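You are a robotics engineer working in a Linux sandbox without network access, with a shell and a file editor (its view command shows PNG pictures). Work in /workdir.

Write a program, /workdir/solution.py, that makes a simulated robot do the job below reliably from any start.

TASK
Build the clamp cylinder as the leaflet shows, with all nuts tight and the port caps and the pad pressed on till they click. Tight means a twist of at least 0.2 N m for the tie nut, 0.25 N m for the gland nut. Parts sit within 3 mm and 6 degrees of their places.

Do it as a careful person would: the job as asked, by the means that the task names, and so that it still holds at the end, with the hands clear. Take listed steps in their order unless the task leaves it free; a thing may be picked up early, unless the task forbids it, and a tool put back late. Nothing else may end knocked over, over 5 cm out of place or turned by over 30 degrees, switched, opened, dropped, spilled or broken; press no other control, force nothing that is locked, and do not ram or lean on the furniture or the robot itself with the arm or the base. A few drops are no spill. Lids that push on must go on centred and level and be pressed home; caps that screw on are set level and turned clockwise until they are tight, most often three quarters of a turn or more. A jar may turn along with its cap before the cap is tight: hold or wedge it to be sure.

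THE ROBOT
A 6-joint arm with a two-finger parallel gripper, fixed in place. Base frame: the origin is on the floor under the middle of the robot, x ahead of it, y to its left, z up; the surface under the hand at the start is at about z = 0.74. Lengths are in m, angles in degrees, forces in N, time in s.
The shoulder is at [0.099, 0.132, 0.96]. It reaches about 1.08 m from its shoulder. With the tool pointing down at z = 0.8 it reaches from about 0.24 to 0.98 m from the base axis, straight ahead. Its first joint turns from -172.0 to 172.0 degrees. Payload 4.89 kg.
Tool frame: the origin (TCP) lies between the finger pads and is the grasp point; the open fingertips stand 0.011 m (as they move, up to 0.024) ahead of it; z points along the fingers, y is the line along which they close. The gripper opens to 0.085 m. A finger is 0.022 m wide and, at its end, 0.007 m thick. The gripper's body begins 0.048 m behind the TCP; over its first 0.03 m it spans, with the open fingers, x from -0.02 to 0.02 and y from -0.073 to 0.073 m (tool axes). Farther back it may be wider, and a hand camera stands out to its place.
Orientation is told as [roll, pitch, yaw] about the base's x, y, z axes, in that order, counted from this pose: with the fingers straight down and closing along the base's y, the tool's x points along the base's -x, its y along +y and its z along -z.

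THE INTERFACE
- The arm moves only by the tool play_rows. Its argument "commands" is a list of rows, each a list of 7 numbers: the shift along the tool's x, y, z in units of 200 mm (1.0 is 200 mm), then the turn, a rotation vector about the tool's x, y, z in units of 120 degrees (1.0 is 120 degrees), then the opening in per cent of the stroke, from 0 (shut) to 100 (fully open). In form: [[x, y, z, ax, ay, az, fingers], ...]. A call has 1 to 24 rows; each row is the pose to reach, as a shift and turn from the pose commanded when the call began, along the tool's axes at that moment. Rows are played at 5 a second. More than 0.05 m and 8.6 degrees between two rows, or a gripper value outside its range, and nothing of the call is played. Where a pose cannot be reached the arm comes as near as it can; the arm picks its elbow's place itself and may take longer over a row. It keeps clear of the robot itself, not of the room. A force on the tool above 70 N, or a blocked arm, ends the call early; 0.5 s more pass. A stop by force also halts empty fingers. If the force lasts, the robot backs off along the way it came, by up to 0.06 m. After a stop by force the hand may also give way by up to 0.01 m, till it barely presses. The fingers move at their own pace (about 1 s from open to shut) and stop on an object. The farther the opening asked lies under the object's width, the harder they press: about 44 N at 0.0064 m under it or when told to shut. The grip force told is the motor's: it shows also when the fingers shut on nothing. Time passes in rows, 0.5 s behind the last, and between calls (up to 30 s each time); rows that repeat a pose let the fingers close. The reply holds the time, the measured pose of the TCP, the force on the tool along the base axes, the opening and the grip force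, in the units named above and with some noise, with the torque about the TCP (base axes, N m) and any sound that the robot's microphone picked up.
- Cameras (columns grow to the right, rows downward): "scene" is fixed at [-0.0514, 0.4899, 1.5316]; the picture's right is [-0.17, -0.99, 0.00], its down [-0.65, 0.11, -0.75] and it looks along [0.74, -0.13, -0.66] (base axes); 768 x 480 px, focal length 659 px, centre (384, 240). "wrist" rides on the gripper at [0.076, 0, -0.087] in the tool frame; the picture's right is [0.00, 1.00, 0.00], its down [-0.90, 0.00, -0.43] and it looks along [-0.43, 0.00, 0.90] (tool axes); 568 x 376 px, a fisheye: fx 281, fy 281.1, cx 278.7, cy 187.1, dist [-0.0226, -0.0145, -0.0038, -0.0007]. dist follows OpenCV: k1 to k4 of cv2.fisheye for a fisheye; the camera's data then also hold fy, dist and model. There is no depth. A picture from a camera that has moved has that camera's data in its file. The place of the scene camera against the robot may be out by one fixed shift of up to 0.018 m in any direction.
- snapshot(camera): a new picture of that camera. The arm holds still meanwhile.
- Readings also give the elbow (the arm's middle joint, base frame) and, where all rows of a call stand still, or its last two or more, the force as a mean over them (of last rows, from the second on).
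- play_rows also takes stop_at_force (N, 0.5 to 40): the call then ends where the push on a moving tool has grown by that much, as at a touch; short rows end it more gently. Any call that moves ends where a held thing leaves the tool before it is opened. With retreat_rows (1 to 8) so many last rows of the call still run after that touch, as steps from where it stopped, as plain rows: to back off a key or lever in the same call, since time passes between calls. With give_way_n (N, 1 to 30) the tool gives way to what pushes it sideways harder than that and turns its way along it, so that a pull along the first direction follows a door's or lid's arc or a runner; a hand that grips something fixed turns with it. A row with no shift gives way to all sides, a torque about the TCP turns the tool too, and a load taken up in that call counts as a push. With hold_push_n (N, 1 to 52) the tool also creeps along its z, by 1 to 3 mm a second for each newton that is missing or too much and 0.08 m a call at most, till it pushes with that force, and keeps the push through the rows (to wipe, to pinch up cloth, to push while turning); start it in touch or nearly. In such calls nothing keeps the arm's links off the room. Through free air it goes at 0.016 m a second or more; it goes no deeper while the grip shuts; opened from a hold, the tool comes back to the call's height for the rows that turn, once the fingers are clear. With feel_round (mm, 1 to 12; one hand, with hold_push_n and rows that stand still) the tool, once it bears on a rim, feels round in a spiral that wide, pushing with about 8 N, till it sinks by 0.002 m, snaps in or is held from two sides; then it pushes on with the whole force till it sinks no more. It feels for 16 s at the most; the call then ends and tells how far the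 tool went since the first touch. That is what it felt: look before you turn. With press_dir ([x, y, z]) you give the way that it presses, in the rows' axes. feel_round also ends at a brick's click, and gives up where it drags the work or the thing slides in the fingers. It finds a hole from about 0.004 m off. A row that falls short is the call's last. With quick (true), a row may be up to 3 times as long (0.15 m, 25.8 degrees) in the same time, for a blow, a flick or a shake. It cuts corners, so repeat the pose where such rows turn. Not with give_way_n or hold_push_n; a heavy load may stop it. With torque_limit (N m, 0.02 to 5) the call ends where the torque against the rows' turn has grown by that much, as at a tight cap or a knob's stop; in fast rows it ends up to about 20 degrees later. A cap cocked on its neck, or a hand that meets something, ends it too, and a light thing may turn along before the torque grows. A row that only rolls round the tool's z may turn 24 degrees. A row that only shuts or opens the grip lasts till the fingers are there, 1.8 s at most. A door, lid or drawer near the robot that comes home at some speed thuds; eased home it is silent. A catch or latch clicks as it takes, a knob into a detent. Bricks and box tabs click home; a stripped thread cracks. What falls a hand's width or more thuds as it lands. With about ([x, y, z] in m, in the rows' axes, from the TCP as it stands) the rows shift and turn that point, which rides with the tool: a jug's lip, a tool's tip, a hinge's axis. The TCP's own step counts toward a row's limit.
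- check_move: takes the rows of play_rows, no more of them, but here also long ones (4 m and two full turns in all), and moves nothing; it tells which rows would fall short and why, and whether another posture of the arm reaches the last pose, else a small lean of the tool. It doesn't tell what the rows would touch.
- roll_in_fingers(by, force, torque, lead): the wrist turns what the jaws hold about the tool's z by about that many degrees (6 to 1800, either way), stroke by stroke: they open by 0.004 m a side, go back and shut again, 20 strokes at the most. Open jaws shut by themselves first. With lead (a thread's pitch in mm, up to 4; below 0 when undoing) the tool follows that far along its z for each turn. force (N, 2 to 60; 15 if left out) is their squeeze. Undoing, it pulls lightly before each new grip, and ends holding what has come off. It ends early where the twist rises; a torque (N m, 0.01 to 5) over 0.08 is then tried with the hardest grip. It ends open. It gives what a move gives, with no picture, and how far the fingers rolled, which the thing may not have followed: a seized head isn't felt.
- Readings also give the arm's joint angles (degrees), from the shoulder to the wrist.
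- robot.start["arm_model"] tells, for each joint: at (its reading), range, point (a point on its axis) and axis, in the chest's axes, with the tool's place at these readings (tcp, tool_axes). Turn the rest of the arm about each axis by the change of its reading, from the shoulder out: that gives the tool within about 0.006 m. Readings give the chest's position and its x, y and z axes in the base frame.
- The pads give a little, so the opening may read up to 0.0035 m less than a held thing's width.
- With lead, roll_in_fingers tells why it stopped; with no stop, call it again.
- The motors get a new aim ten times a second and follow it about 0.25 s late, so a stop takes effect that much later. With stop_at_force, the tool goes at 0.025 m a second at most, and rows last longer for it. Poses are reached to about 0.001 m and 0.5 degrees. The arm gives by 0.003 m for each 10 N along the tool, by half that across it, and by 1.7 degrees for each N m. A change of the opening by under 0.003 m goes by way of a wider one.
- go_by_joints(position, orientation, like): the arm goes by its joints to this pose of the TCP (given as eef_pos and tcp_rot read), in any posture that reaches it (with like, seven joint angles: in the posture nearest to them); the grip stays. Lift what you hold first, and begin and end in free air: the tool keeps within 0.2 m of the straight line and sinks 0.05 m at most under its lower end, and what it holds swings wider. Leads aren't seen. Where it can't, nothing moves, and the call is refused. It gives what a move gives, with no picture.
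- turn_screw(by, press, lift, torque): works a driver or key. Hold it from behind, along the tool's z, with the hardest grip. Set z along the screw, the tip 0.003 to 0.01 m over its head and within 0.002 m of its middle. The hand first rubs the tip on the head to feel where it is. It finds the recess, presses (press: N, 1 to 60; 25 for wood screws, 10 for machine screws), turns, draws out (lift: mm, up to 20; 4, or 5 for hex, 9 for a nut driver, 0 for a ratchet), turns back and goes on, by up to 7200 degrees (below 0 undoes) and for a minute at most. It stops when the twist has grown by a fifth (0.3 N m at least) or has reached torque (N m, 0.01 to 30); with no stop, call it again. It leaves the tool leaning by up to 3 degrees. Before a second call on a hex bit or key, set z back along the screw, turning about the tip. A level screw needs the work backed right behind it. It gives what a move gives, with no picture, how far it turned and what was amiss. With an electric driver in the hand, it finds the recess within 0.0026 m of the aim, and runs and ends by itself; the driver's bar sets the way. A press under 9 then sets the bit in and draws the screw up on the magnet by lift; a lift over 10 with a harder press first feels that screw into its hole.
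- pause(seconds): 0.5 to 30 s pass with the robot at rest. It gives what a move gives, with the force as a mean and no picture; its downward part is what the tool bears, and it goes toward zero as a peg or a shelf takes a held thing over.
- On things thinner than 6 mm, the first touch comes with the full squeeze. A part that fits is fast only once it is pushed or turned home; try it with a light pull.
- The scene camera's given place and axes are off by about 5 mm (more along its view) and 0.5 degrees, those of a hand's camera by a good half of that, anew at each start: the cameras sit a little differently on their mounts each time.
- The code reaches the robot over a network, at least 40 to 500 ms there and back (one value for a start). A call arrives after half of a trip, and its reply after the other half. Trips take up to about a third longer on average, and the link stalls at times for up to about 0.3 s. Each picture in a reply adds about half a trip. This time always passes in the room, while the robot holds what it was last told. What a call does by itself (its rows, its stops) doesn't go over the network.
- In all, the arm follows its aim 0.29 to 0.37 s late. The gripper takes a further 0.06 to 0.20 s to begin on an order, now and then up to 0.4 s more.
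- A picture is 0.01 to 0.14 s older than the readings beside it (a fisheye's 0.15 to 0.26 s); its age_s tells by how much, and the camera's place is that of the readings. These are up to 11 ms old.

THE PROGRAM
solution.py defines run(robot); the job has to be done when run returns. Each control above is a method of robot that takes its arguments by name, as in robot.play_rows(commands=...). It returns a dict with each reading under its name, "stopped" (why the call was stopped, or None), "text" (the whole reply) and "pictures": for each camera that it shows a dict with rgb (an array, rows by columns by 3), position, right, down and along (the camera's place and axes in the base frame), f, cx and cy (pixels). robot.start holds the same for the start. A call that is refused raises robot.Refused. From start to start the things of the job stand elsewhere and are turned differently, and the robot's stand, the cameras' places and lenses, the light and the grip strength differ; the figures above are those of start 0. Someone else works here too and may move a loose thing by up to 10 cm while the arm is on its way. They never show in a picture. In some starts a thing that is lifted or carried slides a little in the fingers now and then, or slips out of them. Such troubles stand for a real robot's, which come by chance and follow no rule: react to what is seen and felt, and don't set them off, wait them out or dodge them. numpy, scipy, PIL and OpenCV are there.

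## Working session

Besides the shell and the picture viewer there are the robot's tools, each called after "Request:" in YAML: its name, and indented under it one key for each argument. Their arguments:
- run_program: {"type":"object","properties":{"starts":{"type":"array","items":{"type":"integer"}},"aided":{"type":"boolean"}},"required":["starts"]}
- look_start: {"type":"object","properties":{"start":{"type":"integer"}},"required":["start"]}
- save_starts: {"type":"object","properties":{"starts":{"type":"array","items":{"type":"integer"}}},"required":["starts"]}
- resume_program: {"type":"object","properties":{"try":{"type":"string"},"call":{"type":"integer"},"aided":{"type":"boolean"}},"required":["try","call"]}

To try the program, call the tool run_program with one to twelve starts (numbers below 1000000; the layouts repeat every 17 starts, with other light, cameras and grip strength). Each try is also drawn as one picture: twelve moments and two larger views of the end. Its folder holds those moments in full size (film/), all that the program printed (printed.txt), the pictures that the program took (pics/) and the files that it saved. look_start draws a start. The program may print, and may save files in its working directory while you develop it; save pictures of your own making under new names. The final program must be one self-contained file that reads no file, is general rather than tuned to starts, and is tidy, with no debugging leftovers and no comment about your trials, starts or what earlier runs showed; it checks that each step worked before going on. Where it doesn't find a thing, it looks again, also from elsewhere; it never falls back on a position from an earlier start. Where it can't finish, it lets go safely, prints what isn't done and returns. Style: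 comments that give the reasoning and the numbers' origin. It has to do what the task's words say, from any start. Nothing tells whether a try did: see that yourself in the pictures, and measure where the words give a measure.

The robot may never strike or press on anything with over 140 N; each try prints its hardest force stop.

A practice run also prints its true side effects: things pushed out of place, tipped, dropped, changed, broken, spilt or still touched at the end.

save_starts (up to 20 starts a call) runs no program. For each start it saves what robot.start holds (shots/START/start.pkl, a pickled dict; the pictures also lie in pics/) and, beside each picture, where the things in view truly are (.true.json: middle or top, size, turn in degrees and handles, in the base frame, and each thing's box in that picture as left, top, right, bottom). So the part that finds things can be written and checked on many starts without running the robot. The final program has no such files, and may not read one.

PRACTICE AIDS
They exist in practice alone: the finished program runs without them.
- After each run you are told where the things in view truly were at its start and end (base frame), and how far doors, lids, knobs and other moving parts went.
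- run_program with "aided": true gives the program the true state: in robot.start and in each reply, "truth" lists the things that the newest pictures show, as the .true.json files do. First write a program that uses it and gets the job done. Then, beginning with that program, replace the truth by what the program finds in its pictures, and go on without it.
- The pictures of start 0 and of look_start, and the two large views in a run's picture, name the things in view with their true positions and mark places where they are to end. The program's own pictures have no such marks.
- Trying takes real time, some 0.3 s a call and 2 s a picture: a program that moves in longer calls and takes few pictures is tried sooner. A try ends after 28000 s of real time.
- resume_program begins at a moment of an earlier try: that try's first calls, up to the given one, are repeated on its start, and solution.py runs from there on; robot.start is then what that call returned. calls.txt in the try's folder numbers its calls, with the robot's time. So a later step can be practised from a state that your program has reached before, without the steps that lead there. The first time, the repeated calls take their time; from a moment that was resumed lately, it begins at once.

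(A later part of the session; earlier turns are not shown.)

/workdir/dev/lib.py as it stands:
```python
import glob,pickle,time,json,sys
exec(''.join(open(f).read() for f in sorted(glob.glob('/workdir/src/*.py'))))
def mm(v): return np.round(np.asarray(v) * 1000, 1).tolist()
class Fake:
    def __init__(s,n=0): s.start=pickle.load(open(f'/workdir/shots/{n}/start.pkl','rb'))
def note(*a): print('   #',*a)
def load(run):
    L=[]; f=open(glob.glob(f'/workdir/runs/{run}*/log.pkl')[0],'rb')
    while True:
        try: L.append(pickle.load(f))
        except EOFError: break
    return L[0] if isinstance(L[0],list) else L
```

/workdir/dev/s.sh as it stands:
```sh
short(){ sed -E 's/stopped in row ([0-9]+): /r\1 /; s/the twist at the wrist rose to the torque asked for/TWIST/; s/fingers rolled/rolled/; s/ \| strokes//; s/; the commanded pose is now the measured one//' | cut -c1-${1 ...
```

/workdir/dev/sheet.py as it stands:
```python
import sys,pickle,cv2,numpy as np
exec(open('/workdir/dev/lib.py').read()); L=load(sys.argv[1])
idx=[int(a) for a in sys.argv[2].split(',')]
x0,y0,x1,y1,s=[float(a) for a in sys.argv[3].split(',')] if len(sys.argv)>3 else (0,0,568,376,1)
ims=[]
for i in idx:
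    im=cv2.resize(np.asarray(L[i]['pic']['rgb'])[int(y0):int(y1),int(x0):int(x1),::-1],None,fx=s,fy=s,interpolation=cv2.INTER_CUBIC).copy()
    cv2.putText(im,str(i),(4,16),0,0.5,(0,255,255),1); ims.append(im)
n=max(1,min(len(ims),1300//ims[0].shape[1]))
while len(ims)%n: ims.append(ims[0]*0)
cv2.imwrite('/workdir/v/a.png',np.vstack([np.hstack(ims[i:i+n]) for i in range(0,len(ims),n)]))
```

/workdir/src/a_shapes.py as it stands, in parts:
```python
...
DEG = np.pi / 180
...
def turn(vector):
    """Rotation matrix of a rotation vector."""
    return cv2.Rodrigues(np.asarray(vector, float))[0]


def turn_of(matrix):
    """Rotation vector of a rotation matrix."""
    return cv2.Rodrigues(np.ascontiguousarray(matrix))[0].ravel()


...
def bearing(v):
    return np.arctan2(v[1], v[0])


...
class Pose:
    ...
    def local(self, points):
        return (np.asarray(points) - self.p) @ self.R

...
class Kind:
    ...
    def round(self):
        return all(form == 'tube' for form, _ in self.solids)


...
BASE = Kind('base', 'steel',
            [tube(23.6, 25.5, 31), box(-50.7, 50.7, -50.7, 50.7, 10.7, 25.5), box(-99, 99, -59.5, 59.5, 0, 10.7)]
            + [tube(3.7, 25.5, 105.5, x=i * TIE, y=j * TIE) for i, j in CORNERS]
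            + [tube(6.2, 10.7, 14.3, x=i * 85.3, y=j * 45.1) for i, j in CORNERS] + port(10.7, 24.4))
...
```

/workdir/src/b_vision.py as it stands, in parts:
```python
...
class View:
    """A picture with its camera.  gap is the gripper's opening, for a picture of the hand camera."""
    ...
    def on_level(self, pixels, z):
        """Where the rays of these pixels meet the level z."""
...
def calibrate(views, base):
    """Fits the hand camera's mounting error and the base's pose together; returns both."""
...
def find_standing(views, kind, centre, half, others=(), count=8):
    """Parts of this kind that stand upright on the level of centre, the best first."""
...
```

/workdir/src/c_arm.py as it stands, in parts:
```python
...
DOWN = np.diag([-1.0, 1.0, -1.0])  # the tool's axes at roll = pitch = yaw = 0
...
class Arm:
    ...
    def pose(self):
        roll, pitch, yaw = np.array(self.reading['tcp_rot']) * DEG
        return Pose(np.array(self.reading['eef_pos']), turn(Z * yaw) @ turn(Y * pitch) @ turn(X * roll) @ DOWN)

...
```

Request:
run_program:
  starts: [3,4,6,7,8,9]
  aided: true

```text
start 3: the program ran to its end; ended at 103 s after 52 calls; force stops 0; side effects: none; picture: runs/014_start3/film.png
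truly, at the start (base frame, m): cylinder barrel middle [0.252, 0.429, 0.767], turned 0.0 degrees; piston rod middle [0.317, 0.33, 0.802], turned 151.0 degrees; stop ring middle [0.117, 0.595, 0.748], turned -28.0 degrees; cylinder head middle [0.019, 0.452, 0.757], turned -179.0 degrees; gland bush middle [0.459, 0.291, 0.752], turned -139.0 degrees; wiper middle [0.393, 0.664, 0.745], turned 109.0 degrees; tie nut middle [0.435, 0.371, 0.748], turned -56.0 degrees; tie nut middle [0.324, 0.469, 0.748], turned -72.0 degrees; tie nut middle [0.45, 0.693, 0.748], turned -100.0 degrees; tie nut middle [0.323, 0.664, 0.748], turned -15.0 degrees; port cap middle [0.133, 0.66, 0.747], turned 3.0 degrees; port cap middle [0.421, 0.423, 0.747], turned -30.0 degrees; gland nut middle [0.644, 0.557, 0.756], turned 67.0 degrees; clamp pad middle [0.7, 0.358, 0.748], turned -171.0 degrees; scrap tray middle [0.53, 0.6, 0.754], turned 0.0 degrees
truly, at the end (base frame, m): cylinder barrel middle [0.252, 0.429, 0.767], turned 0.0 degrees; piston rod middle [0.317, 0.33, 0.802], turned 151.0 degrees; stop ring middle [0.117, 0.595, 0.748], turned -28.0 degrees; cylinder head middle [0.019, 0.452, 0.757], turned -179.0 degrees; gland bush middle [0.459, 0.291, 0.752], turned -139.0 degrees; wiper middle [0.393, 0.664, 0.745], turned 109.0 degrees; tie nut middle [0.435, 0.371, 0.748], turned -56.0 degrees; tie nut middle [0.324, 0.469, 0.748], turned -72.0 degrees; tie nut middle [0.45, 0.693, 0.748], turned -100.0 degrees; tie nut middle [0.323, 0.664, 0.748], turned -15.0 degrees; port cap middle [0.133, 0.66, 0.747], turned 3.0 degrees; port cap middle [0.421, 0.423, 0.747], turned -30.0 degrees; gland nut middle [0.644, 0.557, 0.756], turned 67.0 degrees
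FAILED a move through free air ended early (fell short)

start 4: the program ran to its end; ended at 615 s after 327 calls; force stops 0; side effects: none; picture: runs/014_start4/film.png
truly, at the start (base frame, m): cylinder barrel middle [0.487, 0.569, 0.767], turned 117.0 degrees; piston rod middle [0.219, 0.512, 0.802], turned -174.0 degrees; stop ring middle [0.115, 0.64, 0.748], turned 84.0 degrees; cylinder head middle [0.248, 0.69, 0.757], turned -107.0 degrees; gland bush middle [0.499, 0.403, 0.752], turned -89.0 degrees; wiper middle [0.732, 0.586, 0.745], turned 170.0 degrees; tie nut middle [0.366, 0.771, 0.748], turned 158.0 degrees; tie nut middle [0.444, 0.784, 0.748], turned -118.0 degrees; tie nut middle [0.663, 0.786, 0.748], turned 77.0 degrees; tie nut middle [0.635, 0.589, 0.748], turned 17.0 degrees; port cap middle [0.151, 0.701, 0.747], turned 59.0 degrees; port cap middle [0.544, 0.49, 0.747], turned -170.0 degrees; gland nut middle [0.779, 0.684, 0.756], turned 133.0 degrees; clamp pad middle [0.583, 0.591, 0.748], turned -31.0 degrees
truly, at the end (base frame, m): cylinder barrel middle [0.43, 0.67, 0.793], turned 147.0 degrees; piston rod middle [0.43, 0.669, 0.835], turned -145.0 degrees; cylinder head middle [0.447, 0.671, 0.834], turned 1.0 degrees; gland bush middle [0.499, 0.403, 0.752], turned -89.0 degrees; wiper middle [0.732, 0.586, 0.745], turned 170.0 degrees; tie nut middle [0.469, 0.709, 0.85], turned 53.0 degrees; tie nut middle [0.469, 0.631, 0.852], turned -100.0 degrees; tie nut middle [0.663, 0.786, 0.748], turned 77.0 degrees; tie nut middle [0.391, 0.631, 0.851], turned -159.0 degrees; port cap middle [0.151, 0.701, 0.747], turned 59.0 degrees; port cap middle [0.544, 0.49, 0.747], turned -170.0 degrees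; gland nut middle [0.779, 0.684, 0.756], turned 133.0 degrees; clamp pad middle [0.583, 0.591, 0.748], turned -31.0 degrees; leaflet middle [0.41, 0.934, 0.873], turned 0.0 degrees
tie nut: its thread has not caught
tie nut: its thread has not caught
tie nut: its thread has not caught
tie nut: its thread has not caught
tie nut: there is no room for the fingers; looking again
tie nut: there is no room for the fingers; looking again
tie nut: there is no room for the fingers; looking again
tie nut: there is no room for the fingers; looking again
tie nut: there is no room for the fingers; looking again
tie nut: there is no room for the fingers; looking again
tie nut: there is no room for the fingers; looking again
tie nut: there is no room for the fingers; looking again
FAILED the tie nut could not be picked up

start 6: the program ran to its end; ended at 652 s after 315 calls; force stops 0; side effects: cy nut3 is still touched; picture: runs/014_start6/film.png
truly, at the start (base frame, m): cylinder barrel middle [0.09, 0.734, 0.767], turned -16.0 degrees; piston rod middle [0.236, 0.83, 0.802], turned -109.0 degrees; stop ring middle [-0.057, 0.844, 0.748], turned -149.0 degrees; cylinder head middle [0.02, 0.513, 0.757], turned -120.0 degrees; gland bush middle [0.536, 0.581, 0.752], turned 74.0 degrees; wiper middle [0.316, 0.456, 0.745], turned -41.0 degrees; tie nut middle [0.195, 0.502, 0.748], turned -107.0 degrees; tie nut middle [0.245, 0.558, 0.748], turned -104.0 degrees; tie nut middle [0.634, 0.514, 0.748], turned -54.0 degrees; tie nut middle [0.174, 0.605, 0.748], turned -130.0 degrees; port cap middle [0.014, 0.754, 0.747], turned -163.0 degrees; port cap middle [0.252, 0.601, 0.747], turned -8.0 degrees; gland nut middle [0.377, 0.541, 0.756],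 turned 5.0 degrees; clamp pad middle [0.307, 0.815, 0.748], turned -118.0 degrees
truly, at the end (base frame, m): cylinder barrel middle [0.281, 0.72, 0.793], turned -31.0 degrees; piston rod middle [0.281, 0.72, 0.835], turned -94.0 degrees; cylinder head middle [0.298, 0.72, 0.834], turned 0.0 degrees; gland bush middle [0.536, 0.581, 0.752], turned 74.0 degrees; wiper middle [0.316, 0.456, 0.745], turned -41.0 degrees; tie nut middle [0.241, 0.681, 0.845], turned -113.0 degrees; tie nut middle [0.319, 0.759, 0.848], turned -53.0 degrees; tie nut middle [0.634, 0.514, 0.748], turned -54.0 degrees; tie nut middle [0.319, 0.68, 0.87], turned -118.0 degrees; port cap middle [0.014, 0.754, 0.747], turned -163.0 degrees; port cap middle [0.252, 0.601, 0.747], turned -8.0 degrees; gland nut middle [0.377, 0.541, 0.756], turned 5.0 degrees; clamp pad middle [0.307, 0.815, 0.748], turned -118.0 degrees; scrap tray middle [0.48, 0.75, 0.754], turned 0.0 degrees; leaflet middle [0.26, 0.978, 0.873], turned 0.0 degrees
tie nut: its thread has not caught
tie nut: its thread has not caught
tie nut: its thread has not caught
tie nut: its thread has not caught
tie nut: its thread has not caught
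tie nut: its thread has not caught
tie nut: its thread has not caught
tie nut: its thread has not caught
tie nut: its thread has not caught
FAILED the tie nut would not go on

start 7: the program ran to its end; ended at 384 s after 208 calls; force stops 0; side effects: cy nut1 is still touched; picture: runs/014_start7/film.png
truly, at the start (base frame, m): cylinder barrel middle [0.222, 0.605, 0.767], turned 148.0 degrees; piston rod middle [0.238, 0.477, 0.802], turned -22.0 degrees; stop ring middle [0.143, 0.861, 0.748], turned 158.0 degrees; cylinder head middle [0.051, 0.595, 0.757], turned 57.0 degrees; gland bush middle [0.554, 0.562, 0.752], turned 90.0 degrees; wiper middle [0.697, 0.518, 0.745], turned -142.0 degrees; tie nut middle [0.248, 0.758, 0.748], turned 91.0 degrees; tie nut middle [0.356, 0.486, 0.748], turned -113.0 degrees; tie nut middle [0.549, 0.397, 0.748], turned 109.0 degrees; tie nut middle [0.438, 0.778, 0.748], turned -13.0 degrees; port cap middle [0.207, 0.676, 0.747], turned -34.0 degrees; port cap middle [0.763, 0.66, 0.747], turned 149.0 degrees; gland nut middle [0.484, 0.541, 0.756], turned -109.0 degrees; clamp pad middle [0.478, 0.425, 0.748], turned 35.0 degrees
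truly, at the end (base frame, m): cylinder barrel middle [0.38, 0.67, 0.793], turned 178.0 degrees; piston rod middle [0.381, 0.671, 0.835], turned 8.0 degrees; cylinder head middle [0.397, 0.67, 0.834], turned 0.0 degrees; gland bush middle [0.554, 0.562, 0.752], turned 90.0 degrees; wiper middle [0.697, 0.518, 0.745], turned -142.0 degrees; tie nut middle [0.248, 0.758, 0.748], turned 91.0 degrees; tie nut middle [0.338, 0.635, 0.873], turned -172.0 degrees; tie nut middle [0.549, 0.397, 0.748], turned 109.0 degrees; tie nut middle [0.438, 0.778, 0.748], turned -13.0 degrees; port cap middle [0.207, 0.676, 0.747], turned -34.0 degrees; port cap middle [0.763, 0.66, 0.747], turned 149.0 degrees; gland nut middle [0.484, 0.541, 0.756], turned -109.0 degrees; clamp pad middle [0.478, 0.425, 0.748], turned 35.0 degrees; scrap tray middle [0.58, 0.7, 0.754], turned 0.0 degrees; leaflet middle [0.41, 0.93, 0.873], turned 0.0 degrees
tie nut: its thread has not caught
tie nut: its thread has not caught
tie nut: its thread has not caught
tie nut: its thread has not caught
tie nut: its thread has not caught
tie nut: its thread has not caught
tie nut: its thread has not caught
tie nut: its thread has not caught
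FAILED the tie nut would not go on

start 8: the program ran to its end; ended at 2735 s after 1236 calls; force stops 0; side effects: none; picture: runs/014_start8/film.png
truly, at the start (base frame, m): cylinder barrel middle [0.263, 0.621, 0.767], turned -132.0 degrees; piston rod middle [0.252, 0.723, 0.802], turned 131.0 degrees; stop ring middle [0.112, 0.781, 0.748], turned 49.0 degrees; cylinder head middle [0.117, 0.56, 0.757], turned -97.0 degrees; gland bush middle [0.71, 0.569, 0.752], turned 94.0 degrees; wiper middle [0.504, 0.564, 0.745], turned 98.0 degrees; tie nut middle [0.433, 0.434, 0.748], turned -17.0 degrees; tie nut middle [0.209, 0.539, 0.748], turned -73.0 degrees; tie nut middle [0.776, 0.592, 0.748], turned -11.0 degrees; tie nut middle [0.761, 0.671, 0.748], turned 148.0 degrees; port cap middle [0.13, 0.704, 0.747], turned 56.0 degrees; port cap middle [0.578, 0.585, 0.747], turned -55.0 degrees; gland nut middle [0.572, 0.374, 0.756], turned 154.0 degrees; clamp pad middle [0.384, 0.787, 0.748], turned -178.0 degrees
truly, at the end (base frame, m): cylinder barrel middle [0.43, 0.67, 0.793], turned -60.0 degrees; piston rod middle [0.43, 0.67, 0.835], turned 161.0 degrees; stop ring middle [0.43, 0.67, 0.8], turned 68.0 degrees; cylinder head middle [0.448, 0.669, 0.834], turned 0.0 degrees; gland bush middle [0.71, 0.569, 0.752], turned 94.0 degrees; wiper middle [0.504, 0.564, 0.745], turned 98.0 degrees; tie nut middle [0.469, 0.709, 0.844], turned 22.0 degrees; tie nut middle [0.391, 0.631, 0.844], turned -111.0 degrees; tie nut middle [0.469, 0.631, 0.844], turned 42.0 degrees; tie nut middle [0.391, 0.709, 0.844], turned -57.0 degrees; port cap middle [0.13, 0.704, 0.747], turned 56.0 degrees; port cap middle [0.578, 0.585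, 0.747], turned -55.0 degrees; gland nut middle [0.572, 0.374, 0.756], turned 154.0 degrees; clamp pad middle [0.384, 0.787, 0.748], turned -178.0 degrees; leaflet middle [0.483, 0.925, 0.873], turned -2.0 degrees; scrap tray middle [0.63, 0.7, 0.754], turned 0.0 degrees
barrel: it is no longer where it was seen; looking again
barrel: it slipped out of the fingers
tie nut: it slipped out of the fingers
tie nut: its thread has not caught
tie nut: its thread has not caught
tie nut: its thread has not caught
tie nut: its thread has not caught
tie nut: its thread has not caught
tie nut: its thread has not caught
tie nut: its thread has not caught
tie nut: its thread has not caught
tie nut: its thread has not caught
FAILED a tie nut does not get tight

start 9: the program ran to its end; ended at 831 s after 414 calls; force stops 0; side effects: cy nut1 is still touched; picture: runs/014_start9/film.png
truly, at the start (base frame, m): cylinder barrel middle [0.202, 0.75, 0.767], turned -123.0 degrees; piston rod middle [0.226, 0.534, 0.802], turned 47.0 degrees; stop ring middle [0.07, 0.853, 0.748], turned 19.0 degrees; cylinder head middle [0.009, 0.562, 0.757], turned -106.0 degrees; gland bush middle [0.607, 0.855, 0.752], turned 27.0 degrees; wiper middle [0.747, 0.677, 0.745], turned 175.0 degrees; tie nut middle [0.429, 0.595, 0.748], turned 148.0 degrees; tie nut middle [0.554, 0.527, 0.748], turned -107.0 degrees; tie nut middle [0.131, 0.63, 0.748], turned 130.0 degrees; tie nut middle [0.182, 0.662, 0.748], turned 95.0 degrees; port cap middle [-0.024, 0.852, 0.747], turned -138.0 degrees; port cap middle [0.418, 0.824, 0.747], turned -41.0 degrees; gland nut middle [0.653, 0.643, 0.756], turned 34.0 degrees; clamp pad middle [0.549, 0.608, 0.748], turned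 -174.0 degrees
truly, at the end (base frame, m): cylinder barrel middle [0.38, 0.72, 0.793], turned -107.0 degrees; piston rod middle [0.381, 0.72, 0.835], turned 78.0 degrees; stop ring middle [0.381, 0.72, 0.8], turned 109.0 degrees; cylinder head middle [0.396, 0.72, 0.834], turned 0.0 degrees; gland bush middle [0.607, 0.855, 0.752], turned 27.0 degrees; wiper middle [0.747, 0.677, 0.745], turned 175.0 degrees; tie nut middle [0.419, 0.681, 0.85], turned -45.0 degrees; tie nut middle [0.337, 0.752, 0.87], turned -62.0 degrees; tie nut middle [0.341, 0.681, 0.852], turned 54.0 degrees; tie nut middle [0.419, 0.759, 0.845], turned 67.0 degrees; port cap middle [-0.024, 0.852, 0.747], turned -138.0 degrees; gland nut middle [0.653, 0.643, 0.756], turned 34.0 degrees; clamp pad middle [0.549, 0.608, 0.748], turned -174.0 degrees; leaflet middle [0.323, 0.959, 0.873], turned 0.0 degrees; scrap tray middle [0.58, 0.75, 0.754], turned 0.0 degrees
tie nut: its thread has not caught
tie nut: its thread has not caught
tie nut: it is no longer where it was seen; looking again
tie nut: its thread has not caught
tie nut: its thread has not caught
tie nut: its thread has not caught
tie nut: its thread has not caught
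tie nut: its thread has not caught
tie nut: its thread has not caught
tie nut: its thread has not caught
tie nut: its thread has not caught
tie nut: its thread has not caught
tie nut: its thread has not caught
tie nut: its thread has not caught
FAILED the tie nut would not go on
```

```bash
cd /workdir; sort -k2 -n /tmp/mem.txt | tail -1; . dev/s.sh; tail -12 runs/014_start3/trace.txt | short 260; echo; grep -n -m1 -B12 -A12 "TROUBLE its thread" runs/014_start7/trace.txt | short 200
```

```text
19:43:46 976 3010 0.81
   # base [334.9, 569.8, 739.4] 0.48 0.44 0.21
42 t86/135 play 24   [335.4, 565.2, 1015.2] [-0.1, 0.2, 131.0] F  T  g 85.2 0 
43 t88/137 play 6   [337.0, 564.1, 1036.9] [-0.1, 0.1, 172.4] F  T  g 85.2 0 
44 t93/142 play 20   [358.6, 297.2, 1042.5] [-0.4, -0.1, 25.9] F  T  g 85.2 0 
45 snap 19
46 t96/148 play 13   [364.7, 795.3, 1038.7] [0.4, 0.1, 59.8] F  T  g 85.2 0 
47 snap 20
48 t99/154 play 9   [613.2, 543.2, 1035.0] [0.3, 0.3, 35.0] F  T  g 85.2 0 
49 snap 21
50 t103/159 play 14   [214.0, 349.6, 1041.5] [0.1, 0.0, 44.7] F  T  g 85.2 0 out of reach, approached as far as the arm can: row 11 (row 11: the arm would meet the robot's body; short by 0.032 m and 2.0 degrees)
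51 snap 22
52 snap 23

123-99 snap 28
124-   # in hand [0.1, -0.3, 0.0] [0. 0. 0.] 0.46 
125-   # in hand [-8.4, -0.4, 8.7] [ 0.  -7.9 -0. ] 0.52 *
126-100 t190/327 play 4  foot [38.0, 39.3, 109.5] [0.1, 7.9, 104.8] F [-0.1, -0.8, -0.7] T [-0.0, 0.01, 0.02] g 23.9 40 
127-101 t191/329 play 2  foot [39.6, 39.2, 109.5] [0.1, 7.9, 104.8] F [-0.2, -0.6, -0.5] T [0.01, 0.01, 0.0] g 23.9 40 
128-102 t193/333 play 8 stop_at_f=6 foot [38.7, 39.9, 97.9] [0.1, 7.9, 104.8] F [0.2, 0.2, -0.2] T [-0.02, 0.02, 0.0] g 23.9 40 
129-103 t194/335 play 2  foot [38.7, 39.9, 97.9] [0.1, 7.9, 104.8] F [-0.3, 0.4, -0.6] T [-0.0, 0.01, -0.03] g 23.9 40 
130-104 t196/337 play 3 stop_at_f=10 foot [38.6, 39.8, 97.6] [0.1, 7.9, 104.8] F [0.9, -0.1, 3.8] T [-0.01, -0.05, -0.02] g 23.9 40 
131-105 t200/346 play 16 torque_li=0.15 foot [37.9, 39.7, 97.5] [0.3, 7.7, -15.3] F [-0.5, 0.2, 4.8] T [-0.01, 0.03, 0.03] g 23.9 40 
132-106 t201/349 play 2  foot [37.2, 40.6, 97.5] [0.3, 7.7, -15.3] F [0.4, -0.4, 0.4] T [-0.01, -0.04, 0.0] g 23.9 40 
133-107 t204/353 play 9 stop_at_f=4 foot [37.5, 40.3, 102.5] [0.3, 7.7, -15.3] F [-1.1, -0.8, 0.2] T [0.01, 0.02, 0.03] g 23.9 40 
134-108 t205/355 play 2  foot [37.4, 40.3, 102.5] [0.3, 7.7, -15.3] F [-0.2, -0.4, -1.0] T [0.03, -0.02, 0.0] g 23.9 40 
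135:   # TROUBLE its thread has not caught
136-109 t206/358 play 2  foot [37.4, 40.3, 102.5] [0.3, 7.7, -15.3] F [-0.1, 0.0, -0.4] T [0.01, -0.01, -0.01] g 23.9 40 
137-110 t208/362 play 6 stop_at_f=12 foot [37.2, 39.8, 116.0] [0.3, 7.7, -15.3] F [0.3, 0.0, -0.9] T [-0.02, 0.05, -0.02] g 23.9 40 
138-111 t209/365 play 2  foot [36.0, 40.7, 122.0] [0.3, 7.7, -15.3] F [-0.6, -0.6, -0.2] T [-0.03, -0.05, -0.01] g 23.9 40 
139-112 t213/373 play 16  foot [38.6, 38.5, 121.4] [-0.1, 7.8, 104.7] F [-0.8, -0.8, 0.6] T [-0.01, 0.04, -0.01] g 23.9 40 
140-113 snap 29
141-   # in hand [0.1, -0.2, -0.0] [0. 0. 0.] 0.57 *
142-   # in hand [1.1, -0.1, -1.3] [-0.   0.4  0. ] 0.58 
143-114 t216/380 play 8  foot [39.4, 38.8, 110.1] [-0.1, 7.8, 104.7] F [0.5, 0.0, -1.4] T [-0.01, 0.05, 0.01] g 23.9 40 
144-115 t218/385 play 8 stop_at_f=6 foot [38.5, 39.7, 97.6] [-0.1, 7.8, 104.7] F [0.1, 0.5, 0.3] T [0.01, -0.01, -0.03] g 23.9 40 
145-116 t219/387 play 2  foot [37.8, 40.4, 97.7] [-0.1, 7.8, 104.7] F [0.7, -0.4, 0.3] T [-0.01, -0.0, 0.01] g 23.9 40 
146-117 t220/390 play 3 stop_at_f=10 foot [37.8, 40.4, 97.7] [-0.1, 7.8, 104.7] F [0.7, 1.3, 4.1] T [0.05, -0.01, 0.0] g 23.9 40 
147-118 t224/399 play 16 torque_li=0.15 foot [36.2, 40.3, 97.2] [0.0, 7.7, -15.5] F [0.1, 0.2, 4.9] T [0.03, 0.05, 0.0] g 23.9 40 
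```

```bash
cd /workdir && . dev/s.sh; python3 - <<'EOF'
exec(open('/workdir/dev/lib.py').read())
L=load('014_start7'); print(L[28]['truth'][3]); print([t['name'] for t in L[28]['truth']])
EOF
grep -h "in hand.*\*" runs/014_start*/trace.txt | grep -v "\[0. 0. 0.\]" | head -40; grep -n -B7 -A6 "slipped" runs/014_start8/trace.txt | short 260; python3 dev/sheet.py 014_start7 27,28,29,30 150,100,420,376,2
```

```text
{'name': 'cylinder head', 'centre': [0.397, 0.67, 0.834], 'size': [0.136, 0.102, 0.034], 'yaw': 0.0, 'tilt': 0, 'foot_top_z': [0.817, 0.851]}
['cylinder barrel', 'piston rod', 'stop ring', 'cylinder head', 'gland bush', 'wiper', 'tie nut', 'tie nut', 'tie nut', 'tie nut', 'port cap', 'port cap', 'gland nut', 'clamp pad', 'scrap tray', 'leaflet']
   # in hand [-0.6, 0.3, 0.0] [ 0.   0.  -0.2] 0.58 *
   # in hand [-5.9, 0.3, 5.3] [ 0.  -6.1 -0. ] 0.59 *
   # in hand [-8.1, 0.2, 7.4] [ 0.  -8.3 -0. ] 0.56 *
   # in hand [2.2, -0.1, -2.5] [0. 2. 0.] 0.57 *
   # in hand [-6.6, -0.6, 6.0] [-0.  -6.5  0. ] 0.46 *
   # in hand [0.9, 0.7, 0.0] [-0.   0.   0.3] 0.59 *
   # in hand [-6.2, -0.2, 6.2] [ 0.  -7.3 -0. ] 0.47 *
   # in hand [-6.3, 0.3, 6.2] [-0.  -8.2  0. ] 0.44 *
   # in hand [-0.3, 0.3, 0.0] [-0. -0.  0.] 0.63 *
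   # in hand [-8.4, -0.4, 8.7] [ 0.  -7.9 -0. ] 0.52 *
   # in hand [-1.1, 0.2, 0.0] [ 0.   0.  -0.1] 0.6 *
   # in hand [-7.3, -0.4, 7.0] [-0.  -7.8  0. ] 0.47 *
   # in hand [0.3, -0.2, -3.9] [ 0.  -3.3  0. ] 0.4 *
   # in hand [-6.9, -0.5, 6.5] [ 0. -7. -0.] 0.46 *
   # in hand [0.6, -0.1, -1.4] [ 0.  -2.5 -0. ] 0.46 *
   # in hand [-0.7, 1.0, 0.0] [-0.   0.   0.3] 0.56 *
   # in hand [-9.3, -0.0, 9.8] [-0.  -8.6  0. ] 0.54 *
   # in hand [1.8, 0.0, -3.7] [ 0.  -3.8  0. ] 0.51 *
   # in hand [-6.5, 0.4, 7.1] [ 0.  -7.4 -0. ] 0.48 *
   # in hand [0.1, 0.2, -2.7] [-0.  -6.9  0. ] 0.42 *
   # in hand [-6.6, 0.4, 7.1] [ 0.  -7.2 -0. ] 0.45 *
45-39 t102/173 play 2  tcp [214.3, 31.9, 101.6] [0.0, 0.4, 60.0] F [-0.4, 0.7, -0.1] T [0.02, -0.01, 0.01] g 74.4 0 
46-40 t103/174 play 2  tcp [214.4, 32.0, 101.6] [-0.1, -0.1, 60.0] F [0.5, 1.1, 0.1] T [0.0, 0.0, -0.03] g 74.4 0 
47-41 t107/178 play 13 stop_at_f=5 tcp [215.1, 31.4, 49.7] [-0.1, 0.0, 60.0] F [0.7, 0.3, 0.8] T [-0.02, -0.02, -0.01] g 74.4 0 
48-42 snap 16
49-   # confirm barrel [-0.1, 0.1, 0.0] 0.59 0.91
50-43 t109/182 play 2  tcp [214.9, 31.4, 49.9] [-0.1, -0.1, 60.0] F [-0.2, -0.1, -0.0] T [0.04, 0.05, -0.01] g 57.4 25 
51-44 t111/185 play 4  foot [217.9, 29.2, 131.9] [0.0, -0.1, 60.0] F [-0.7, -0.5, -0.3] T [-0.02, -0.01, 0.0] g 0.0 17 heard: thud | r4 the held thing left the tool
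52:   # TROUBLE it slipped out of the fingers
53-45 t112/186 play 2  foot [217.9, 29.2, 131.9] [0.0, -0.1, 60.0] F [-0.1, 0.2, 0.2] T [-0.02, 0.02, 0.03] g 0.0 17 
54-46 t114/188 play 2  tcp [217.6, 28.7, 181.8] [0.0, -0.1, 60.0] F [0.1, -0.0, -0.0] T [-0.03, 0.04, -0.01] g 68.0 0 
55-47 t116/189 play 2  tcp [217.7, 30.7, 224.9] [0.0, -0.1, 60.0] F [0.4, 1.3, -0.5] T [0.03, -0.0, 0.0] g 68.0 0 
56-48 t118/191 play 8  tcp [1.3, 0.2, 196.8] [-0.1, 0.2, 90.1] F [0.2, 0.9, 0.1] T [0.02, 0.04, 0.04] g 68.0 0 
57-49 snap 17
58-   # find_at barrel [-0.2, 0.8, 25.7] 0.15 0.0
--
234-198 t407/637 play 6  tcp [-1.0, 236.1, 80.9] [-0.2, 0.1, 30.0] F [0.9, 0.2, 0.0] T [-0.03, 0.01, -0.03] g 41.6 0 
235-199 t411/640 play 13 stop_at_f=5 tcp [-0.5, 236.5, 28.9] [-0.2, 0.1, 30.0] F [0.3, -0.4, 0.1] T [-0.02, -0.04, -0.01] g 41.6 0 
236-200 snap 43
237-   # confirm tie nut [-0.0, 0.2, 0.0] 0.59 0.96
238-201 t412/644 play 2  tcp [-0.5, 236.5, 28.9] [-0.2, 0.1, 30.0] F [-0.1, 0.2, 0.1] T [0.04, -0.01, -0.01] g 25.9 25 
239-202 t414/647 play 5  foot [-0.3, 236.1, 171.7] [-0.2, 0.2, 30.0] F [0.3, -0.0, 0.4] T [0.02, -0.0, -0.02] g 25.9 25 
240-203 t416/650 play 14  foot [-27.3, 55.2, 168.9] [-0.1, 0.6, 80.5] F [-1.1, 0.3, -1.1] T [-0.01, -0.01, -0.02] g 0.0 20 heard: thud | r9 the held thing left the tool
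241:   # TROUBLE it slipped out of the fingers
242-204 t418/651 play 2  foot [-27.6, 55.8, 170.2] [-0.2, 0.5, 80.4] F [-0.1, 0.0, 0.2] T [-0.02, 0.02, 0.01] g 0.0 19 
243-205 t419/652 play 2  tcp [-27.4, 56.6, 199.1] [-0.2, 0.5, 80.4] F [0.0, 0.0, 0.1] T [0.0, 0.01, -0.01] g 35.7 0 
244-206 t420/653 play 2  tcp [-26.0, 56.9, 230.2] [-0.2, 0.5, 80.4] F [0.7, 0.2, -0.1] T [-0.01, -0.03, 0.02] g 35.7 0 
245-207 t423/655 play 8  tcp [-37.0, -35.6, 193.3] [-0.1, 0.0, 45.2] F [0.1, -0.1, -0.1] T [-0.04, 0.02, 0.03] g 35.7 0 
246-208 snap 44
247-   # find_at tie nut [-39.7, -38.8, 96.9] 0.06 0.52
```

View /workdir/v/a.png

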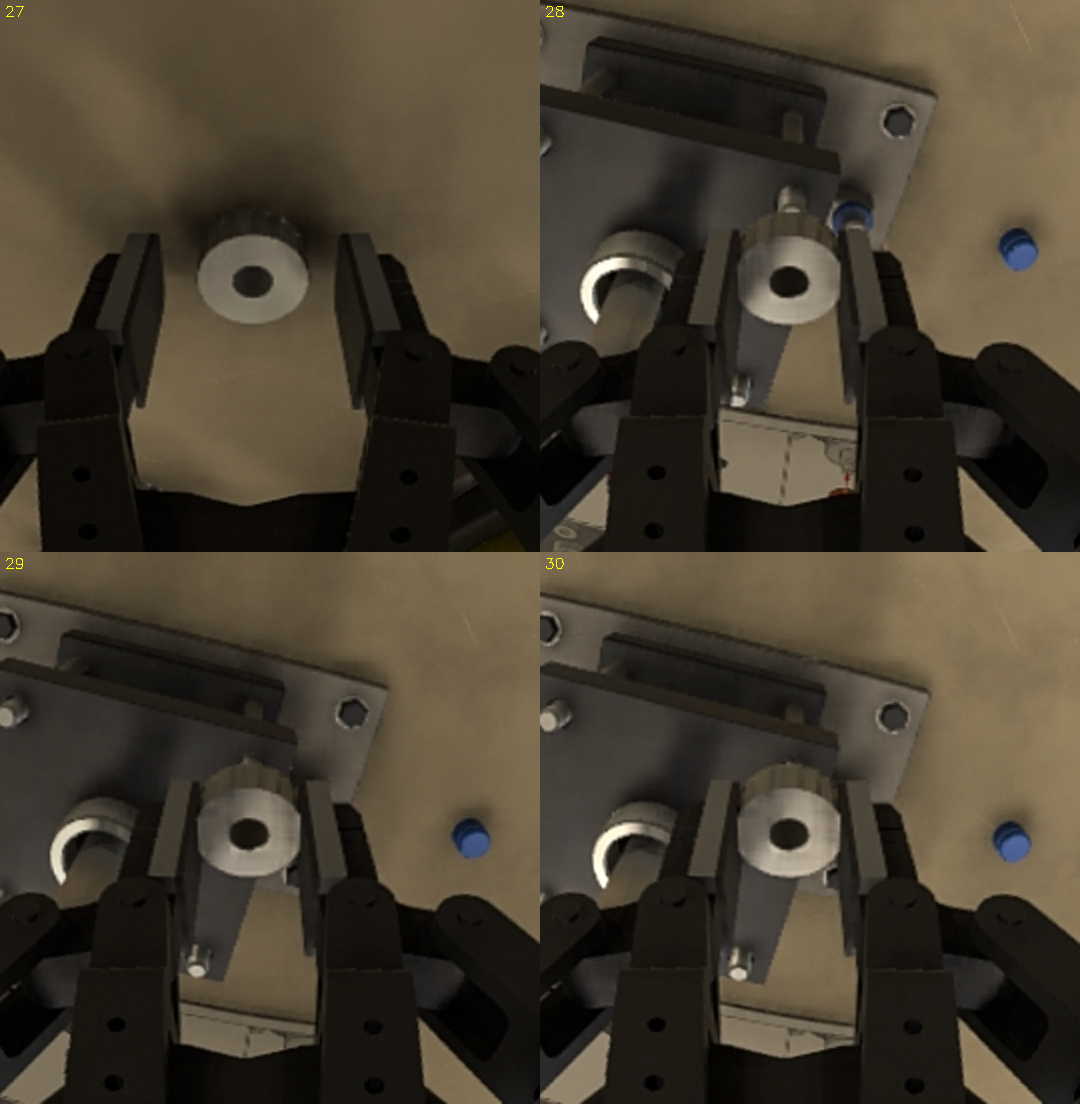

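```bash
cd /workdir && cat > dev/slides.py <<'EOF'
exec(open('/workdir/dev/lib.py').read())
NAMES={'barrel':'cylinder barrel','head':'cylinder head','blue port cap':'port cap','red port cap':'port cap'}
def tool_of(e):
    ro,pi,ya=np.array(e['read']['tcp_rot'])*DEG
    return Pose(np.array(e['read']['eef_pos']),turn(Z*ya)@turn(Y*pi)@turn(X*ro)@DOWN)
if __name__=='__main__':
  for run in sys.argv[1:]:
    L=load(run); ref=None; out=[]
    for i,e in enumerate(L):
        if not e['state'] or not e['truth']: continue
        h=e['state']['held']
        if not h: ref=e; continue
        name=NAMES.get(h[0],h[0])
        def rel(e):
            T=tool_of(e); c=[t for t in e['truth'] if t['name']==name]
            if not c: return None,None
            t=min(c,key=lambda t:np.linalg.norm(np.array(t['centre'])-T.p)); return T.local(t['centre']),t['tilt']
        a,_=rel(ref); b,tilt=rel(e)
        if a is None or b is None: continue
        lean=np.degrees(np.arccos(-tool_of(e).R[2,2]))
        if np.linalg.norm((b-a)[[0,2]])>0.0017 or abs(tilt-lean)>2.5: out.append(f'{i} {h[0]} {mm(b-a)} tilt {tilt} lean {lean:.0f}')
    print(run,'grip',max(e['read']['gripper_force'] for e in L),*out[:12],sep='\n   ')
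EOF
python3 dev/slides.py 014_start{4,6,7,8,9}; python3 - <<'EOF'
exec(open('/workdir/dev/lib.py').read())
L=load('014_start8')
for i in (8,9,10,12,13,16,17,18,19,43,44,45,46,47,48):
    print(i,[(t['centre'],t['tilt']) for t in L[i]['truth'] if t['name']==('cylinder barrel' if i<30 else 'tie nut')])
EOF
```

```text
014_start4
   grip
   31.3
   29 tie nut [0.6, 1.6, 0.2] tilt 3 lean 6
014_start6
   grip
   43.4
   33 tie nut [-1.9, -1.0, 3.5] tilt 7 lean 7
014_start7
   grip
   40.3
014_start8
   grip
   25.1
   24 barrel [0.2, 1.0, -0.0] tilt 180 lean 0
   58 tie nut [0.9, 1.7, 1.3] tilt 5 lean 8
   59 tie nut [-1.7, 2.2, 1.1] tilt 1 lean 8
   69 tie nut [-0.3, -0.6, 0.3] tilt 4 lean 7
   70 tie nut [-0.8, -0.9, 1.0] tilt 4 lean 7
   71 tie nut [-0.6, -1.0, 0.8] tilt 3 lean 7
   72 tie nut [-0.2, -1.3, 0.6] tilt 5 lean 10
014_start9
   grip
   42.1
   30 tie nut [-0.8, -1.1, 0.6] tilt 2 lean 9
   45 tie nut [0.1, -0.8, 0.7] tilt 5 lean 8
   46 tie nut [-0.5, -0.8, 0.8] tilt 5 lean 8
   47 tie nut [-1.1, -0.5, 1.6] tilt 0 lean 8
8 [([0.263, 0.621, 0.767], 0)]
9 [([0.263, 0.621, 0.767], 0)]
10 [([0.215, 0.637, 0.767], 0)]
12 [([0.215, 0.637, 0.767], 0)]
13 [([0.215, 0.637, 0.767], 0)]
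16 [([0.215, 0.637, 0.767], 0)]
17 [([0.368, 0.554, 0.767], 180)]
18 [([0.368, 0.554, 0.767], 180)]
19 [([0.368, 0.554, 0.767], 180)]
43 [([0.433, 0.434, 0.748], 0), ([0.391, 0.631, 0.846], 0), ([0.776, 0.592, 0.748], 0), ([0.761, 0.671, 0.748], 0)]
44 [([0.442, 0.506, 0.748], 0), ([0.391, 0.631, 0.846], 0), ([0.776, 0.592, 0.748], 0), ([0.761, 0.671, 0.748], 0)]
45 [([0.442, 0.506, 0.748], 0), ([0.391, 0.631, 0.846], 0), ([0.776, 0.592, 0.748], 0), ([0.761, 0.671, 0.748], 0)]
46 [([0.442, 0.506, 0.748], 0), ([0.391, 0.631, 0.846], 0), ([0.776, 0.592, 0.748], 0), ([0.761, 0.671, 0.748], 0)]
47 [([0.442, 0.506, 0.748], 0), ([0.391, 0.631, 0.846], 0), ([0.776, 0.592, 0.748], 0), ([0.761, 0.671, 0.748], 0)]
48 [([0.442, 0.506, 0.748], 0), ([0.391, 0.631, 0.846], 0), ([0.776, 0.592, 0.748], 0), ([0.761, 0.671, 0.748], 0)]
```

```bash
cd /workdir && . dev/s.sh; grep "#" runs/014_start8/trace.txt | grep -v "in hand\|confirm" | tail -45 | tr '\n' ';' | cut -c1-2500; echo; n=$(grep -n "did up" runs/014_start8/trace.txt | sed -n 12p | cut -d: -f1); sed -n "$((n-32)),$((n))p" runs/014_start8/trace.txt | short 200 | sed -E 's/ play//; s/tcp //'
```

```text
   # survey [('tie nut', np.float64(0.51)), ('tie nut', np.float64(0.49)), ('blue port cap', np.float64(0.45))] missing [];   # find_at tie nut [-39.1, -39.2, 96.8] 0.61 0.96;   # TROUBLE its thread has not caught;   # TROUBLE its thread has not caught;   # find_at tie nut [-37.9, 38.0, 99.3] 0.7 0.96;   # TROUBLE its thread has not caught;   # TROUBLE its thread has not caught;   # TROUBLE its thread has not caught;   # TROUBLE its thread has not caught;   # TROUBLE its thread has not caught;   # TROUBLE its thread has not caught;   # TROUBLE its thread has not caught;   # find_at tie nut [40.5, -40.6, 99.3] 0.55 0.96;   # did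 up 434.3;   # did up 156.0;   # did up 1567.4;   # did up 1796.9;   # did up 16.4;   # did up 219.8;   # did up 73.8;   # did up 157.1;   # did up 15.6;   # did up 133.4;   # did up 35.4;   # did up 13.8;   # did up 15.9;   # did up 14.4;   # did up 90.8;   # did up 2.9;   # did up 16.1;   # did up 15.8;   # did up 39.1;   # did up 3.8;   # did up 15.8;   # did up 17.8;   # did up 48.3;   # did up 5.6;   # did up 16.8;   # did up 17.3;   # did up 52.4;   # did up 5.8;   # did up 15.9;   # did up 17.5;   # did up 43.3;   # did up 8.1;

874 t2142/3548 8  [39.0, -43.8, 156.0] [-0.1, 0.1, -164.8] F [-0.8, 0.0, 0.8] T [-0.01, 0.01, -0.03] g 33.3 0 
875 t2145/3550 9  [40.6, -36.1, 141.3] [-0.1, 0.1, -164.8] F [0.5, 0.2, 0.7] T [-0.02, -0.01, -0.01] g 33.3 0 
876 t2146/3551 3  [39.9, -38.2, 141.5] [-0.1, 0.1, -164.8] F [-0.2, 0.3, -0.4] T [-0.0, -0.02, 0.01] g 33.3 0 
877 t2147/3552 2  [39.1, -38.8, 142.5] [0.1, -0.3, -164.8] F [0.8, -0.3, 0.4] T [-0.0, -0.03, 0.01] g 33.3 0 
878 t2149/3554 7 stop_at_f=6 [37.8, -38.5, 125.3] [0.1, -0.3, -164.8] F [0.2, -0.9, 0.4] T [0.03, 0.01, -0.03] g 33.3 0 
879 t2151/3557 6  [37.9, -38.9, 125.5] [0.1, -0.2, -164.8] F [-0.3, -0.8, -0.0] T [-0.04, 0.0, 0.0] g 25.4 24 
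880 t2152/3560 24 torque_li=0.28 [38.2, -38.8, 125.5] [0.1, -0.2, -167.1] F [0.6, -0.1, 0.2] T [0.01, -0.02, -0.03] g 25.4 24 r3 the torque grew by the amount asked
881 t2154/3563 3  [38.2, -38.8, 125.5] [0.1, -0.2, -167.2] F [-0.2, 0.6, 1.2] T [-0.0, -0.06, 0.18] g 25.4 25 
882 t2155/3566 3  [38.2, -38.8, 125.5] [0.0, -0.2, -167.5] F [-0.9, -1.0, -0.8] T [0.09, 0.03, 0.24] g 25.4 25 
883 t2156/3569 3  [38.1, -38.9, 125.5] [0.2, -0.3, -168.4] F [1.3, 4.2, 0.9] T [-0.02, 0.01, 0.17] g 25.6 25 
884 t2158/3573 3  [38.0, -38.9, 125.5] [0.2, -0.3, -168.7] F [0.1, -0.1, 0.3] T [-0.09, 0.04, 0.27] g 25.6 25 
885 t2159/3576 3  [38.1, -38.8, 125.5] [0.1, -0.3, -169.4] F [-0.5, -1.2, 0.9] T [0.09, -0.05, 0.23] g 25.6 25 
886 t2160/3579 3  [38.0, -38.8, 125.5] [0.1, -0.4, -170.1] F [2.3, -1.4, 0.4] T [-0.09, -0.02, 0.16] g 25.6 25 
887 t2161/3583 3  [38.0, -38.7, 125.4] [-0.1, -0.2, -170.6] F [-1.2, -3.0, 0.6] T [0.03, 0.02, 0.21] g 25.6 24 
888 t2163/3586 3  [38.1, -38.8, 125.4] [0.0, -0.2, -171.3] F [-2.6, 2.8, 1.3] T [0.0, 0.02, 0.18] g 25.6 25 
889 t2164/3590 3  [38.2, -38.7, 125.4] [0.0, 0.0, -171.7] F [-2.8, -2.2, 0.3] T [0.06, 0.03, 0.2] g 25.6 25 
890 t2165/3593 3  [38.3, -38.6, 125.4] [-0.2, 0.1, -172.4] F [-0.6, -3.2, -0.1] T [0.09, 0.01, 0.18] g 25.6 25 
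891 t2167/3597 3  [38.2, -38.7, 125.4] [-0.1, -0.3, -172.8] F [1.5, -0.6, -0.1] T [-0.16, -0.06, 0.18] g 25.6 24 
892 t2169/3602 3  [38.2, -38.7, 125.4] [0.0, -0.1, -173.7] F [-0.8, -0.3, -5.5] T [-0.08, 0.01, 0.1] g 25.6 25 
893 t2170/3605 3  [38.1, -38.8, 125.4] [0.0, -0.3, -174.3] F [1.9, 3.0, -3.6] T [0.11, -0.05, 0.23] g 25.6 25 
894 t2171/3608 3  [38.1, -38.8, 125.4] [0.0, -0.4, -174.6] F [2.7, 3.7, -4.4] T [-0.02, -0.05, 0.16] g 25.6 25 
895 t2172/3611 3  [37.9, -38.7, 125.5] [0.0, -0.5, -175.3] F [2.8, -1.1, -2.1] T [-0.0, -0.12, 0.16] g 25.6 25 
896 t2175/3616 6  [38.8, -38.8, 126.6] [0.1, 0.3, -164.2] F [-0.1, 0.3, 0.5] T [0.02, -0.04, 0.05] g 24.8 25 
897 t2176/3619 24 torque_li=0.28 [39.0, -38.7, 126.6] [0.0, 0.1, -165.5] F [0.8, 0.7, 0.0] T [0.01, -0.03, 0.07] g 24.7 25 r3 the torque grew by the amount asked
898 t2177/3622 3  [39.0, -38.6, 126.6] [-0.1, 0.2, -165.5] F [-2.6, -3.8, -0.9] T [0.05, 0.04, 0.21] g 24.7 26 
899 t2179/3626 3  [39.1, -38.6, 126.6] [-0.2, 0.4, -166.1] F [-0.9, -2.7, -0.1] T [-0.05, 0.02, 0.26] g 24.7 25 
900 t2180/3629 3  [39.1, -38.6, 126.6] [-0.2, 0.2, -166.8] F [-2.3, -3.3, 0.4] T [0.0, 0.0, 0.25] g 24.7 25 
901 t2181/3632 3  [39.1, -38.7, 126.6] [-0.1, 0.1, -167.4] F [3.1, 3.2, 1.5] T [0.06, -0.09, 0.28] g 24.7 25 
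902 t2183/3637 3  [39.0, -38.7, 126.6] [-0.1, 0.1, -168.2] F [-0.5, -0.3, 1.7] T [0.08, 0.03, 0.19] g 24.7 25 
903 t2184/3641 3  [39.0, -38.7, 126.6] [0.0, 0.1, -168.4] F [-0.9, -1.0, 2.6] T [0.07, -0.02, 0.3] g 24.7 25 
904 t2186/3643 2  [39.3, -38.6, 125.6] [0.0, 0.1, -169.0] F [-0.2, 0.1, 0.6] T [0.01, -0.0, 0.01] g 36.1 0 
905 t2187/3644 2  [38.3, -37.7, 155.1] [-0.1, 0.1, -169.0] F [-0.7, 0.5, 0.2] T [0.0, 0.03, 0.0] g 36.1 0 
   # did up 13.8
```

```bash
cd /workdir && . dev/s.sh; grep "# base" runs/014_start*/trace.txt; cat > dev/c1.py <<'EOF'
exec(open('/workdir/dev/lib.py').read())
for run in ('014_start3','014_start4','014_start6','014_start7','014_start8','014_start9'):
    L=load(run)
    sc=View(L[0]['pic']); rough=find_standing([sc],BASE,sc.on_level(sc.centre,0.74),0.45,count=6)[0]
    V=[View(e['pic'],e['read']['finger_gap']) for e in L[1:6]]
    f=find_standing(V[:1],BASE,rough.pose.p,0.06,count=3)[0]
    g=find_standing(V[1:2],BASE,rough.pose.p,0.06,count=3)[0]
    print(run,mm(rough.pose.p),mm(f.pose.p),round(bearing(f.pose.R[:,0])/DEG,1),round(f.score,2),mm(g.pose.p),round(bearing(g.pose.R[:,0])/DEG,1),round(g.score,2))
    for st in (f,g):
        V=[View(e['pic'],e['read']['finger_gap']) for e in L[1:6]]
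        m,b=calibrate(V[1:],st); print('   ',mm(m.p),np.round(turn_of(m.R)/DEG,2),mm(b.pose.p),round(bearing(b.pose.R[:,0])/DEG,1),round(b.score,2))
EOF
python3 dev/c1.py; python3 dev/sheet.py 014_start3 1,2,3,4,5
```

```text
runs/014_start3/trace.txt:   # base [334.8, 569.2, 739.3] 0.56 0.44 0.21
runs/014_start3/trace.txt:   # base [335.3, 567.4, 739.2] 0.43 0.45 0.21
runs/014_start3/trace.txt:   # base [334.9, 569.8, 739.4] 0.48 0.44 0.21
runs/014_start4/trace.txt:   # base [429.5, 670.7, 739.8] 0.45 0.45 0.5
runs/014_start6/trace.txt:   # base [281.0, 719.7, 739.7] 0.53 0.46 0.51
runs/014_start7/trace.txt:   # base [380.3, 670.1, 739.3] 0.53 0.47 0.51
runs/014_start8/trace.txt:   # base [429.9, 670.3, 739.6] 0.55 0.5 0.53
runs/014_start9/trace.txt:   # base [380.6, 719.9, 739.7] 0.49 0.43 0.49
014_start3 [344.0, 573.3, 740.0] [338.4, 569.4, 740.0] 180.0 0.44 [337.6, 568.9, 740.0] -179.8 0.42
    [0.3, 2.5, -0.0] [-0.39 -0.19 -0.08] [334.8, 569.2, 739.3] -179.9 0.21
    [0.4, 2.6, 0.6] [-0.37 -0.21 -0.1 ] [333.4, 569.3, 739.3] -179.8 0.24
014_start4 [413.4, 679.8, 740.0] [429.3, 671.8, 740.0] 179.8 0.45 [428.9, 671.6, 740.0] 179.9 0.48
    [1.0, -1.5, 0.2] [-0.12 -0.06 -0.02] [429.5, 670.7, 739.8] 179.9 0.5
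    [1.0, -1.5, 0.2] [-0.12 -0.06 -0.02] [429.5, 670.7, 739.8] 179.9 0.5
014_start6 [287.2, 736.4, 740.0] [283.4, 723.1, 740.0] 180.0 0.46 [283.1, 722.6, 740.0] -179.8 0.4
    [1.6, -0.6, 6.5] [-0.08  0.23  0.08] [281.0, 719.7, 739.7] -179.9 0.51
    [1.6, -0.6, 6.5] [-0.08  0.23  0.08] [281.0, 719.7, 739.7] -179.9 0.51
014_start7 [378.0, 698.7, 740.0] [379.5, 674.1, 740.0] 179.6 0.47 [378.9, 673.5, 740.0] 179.9 0.43
    [2.2, -0.6, -3.9] [-0.13  0.2   0.02] [380.3, 670.1, 739.3] 179.8 0.51
    [2.2, -0.6, -3.9] [-0.13  0.2   0.02] [380.3, 670.1, 739.3] 179.8 0.51
014_start8 [412.8, 693.6, 740.0] [433.6, 670.0, 740.0] -180.0 0.5 [433.1, 669.6, 740.0] -179.8 0.51
    [-0.5, 2.0, 0.1] [-0.3   0.02  0.05] [429.9, 670.3, 739.6] -179.8 0.53
    [-0.5, 2.0, 0.1] [-0.3   0.02  0.05] [429.9, 670.3, 739.6] -179.8 0.53
014_start9 [380.1, 727.7, 740.0] [377.8, 723.3, 740.0] -179.5 0.43 [377.3, 722.5, 740.0] -179.3 0.38
    [1.8, -0.6, -6.4] [0.06 0.09 0.01] [380.6, 719.9, 739.7] -179.7 0.49
    [1.8, -0.6, -6.4] [0.06 0.09 0.01] [380.6, 719.9, 739.7] -179.7 0.49
```

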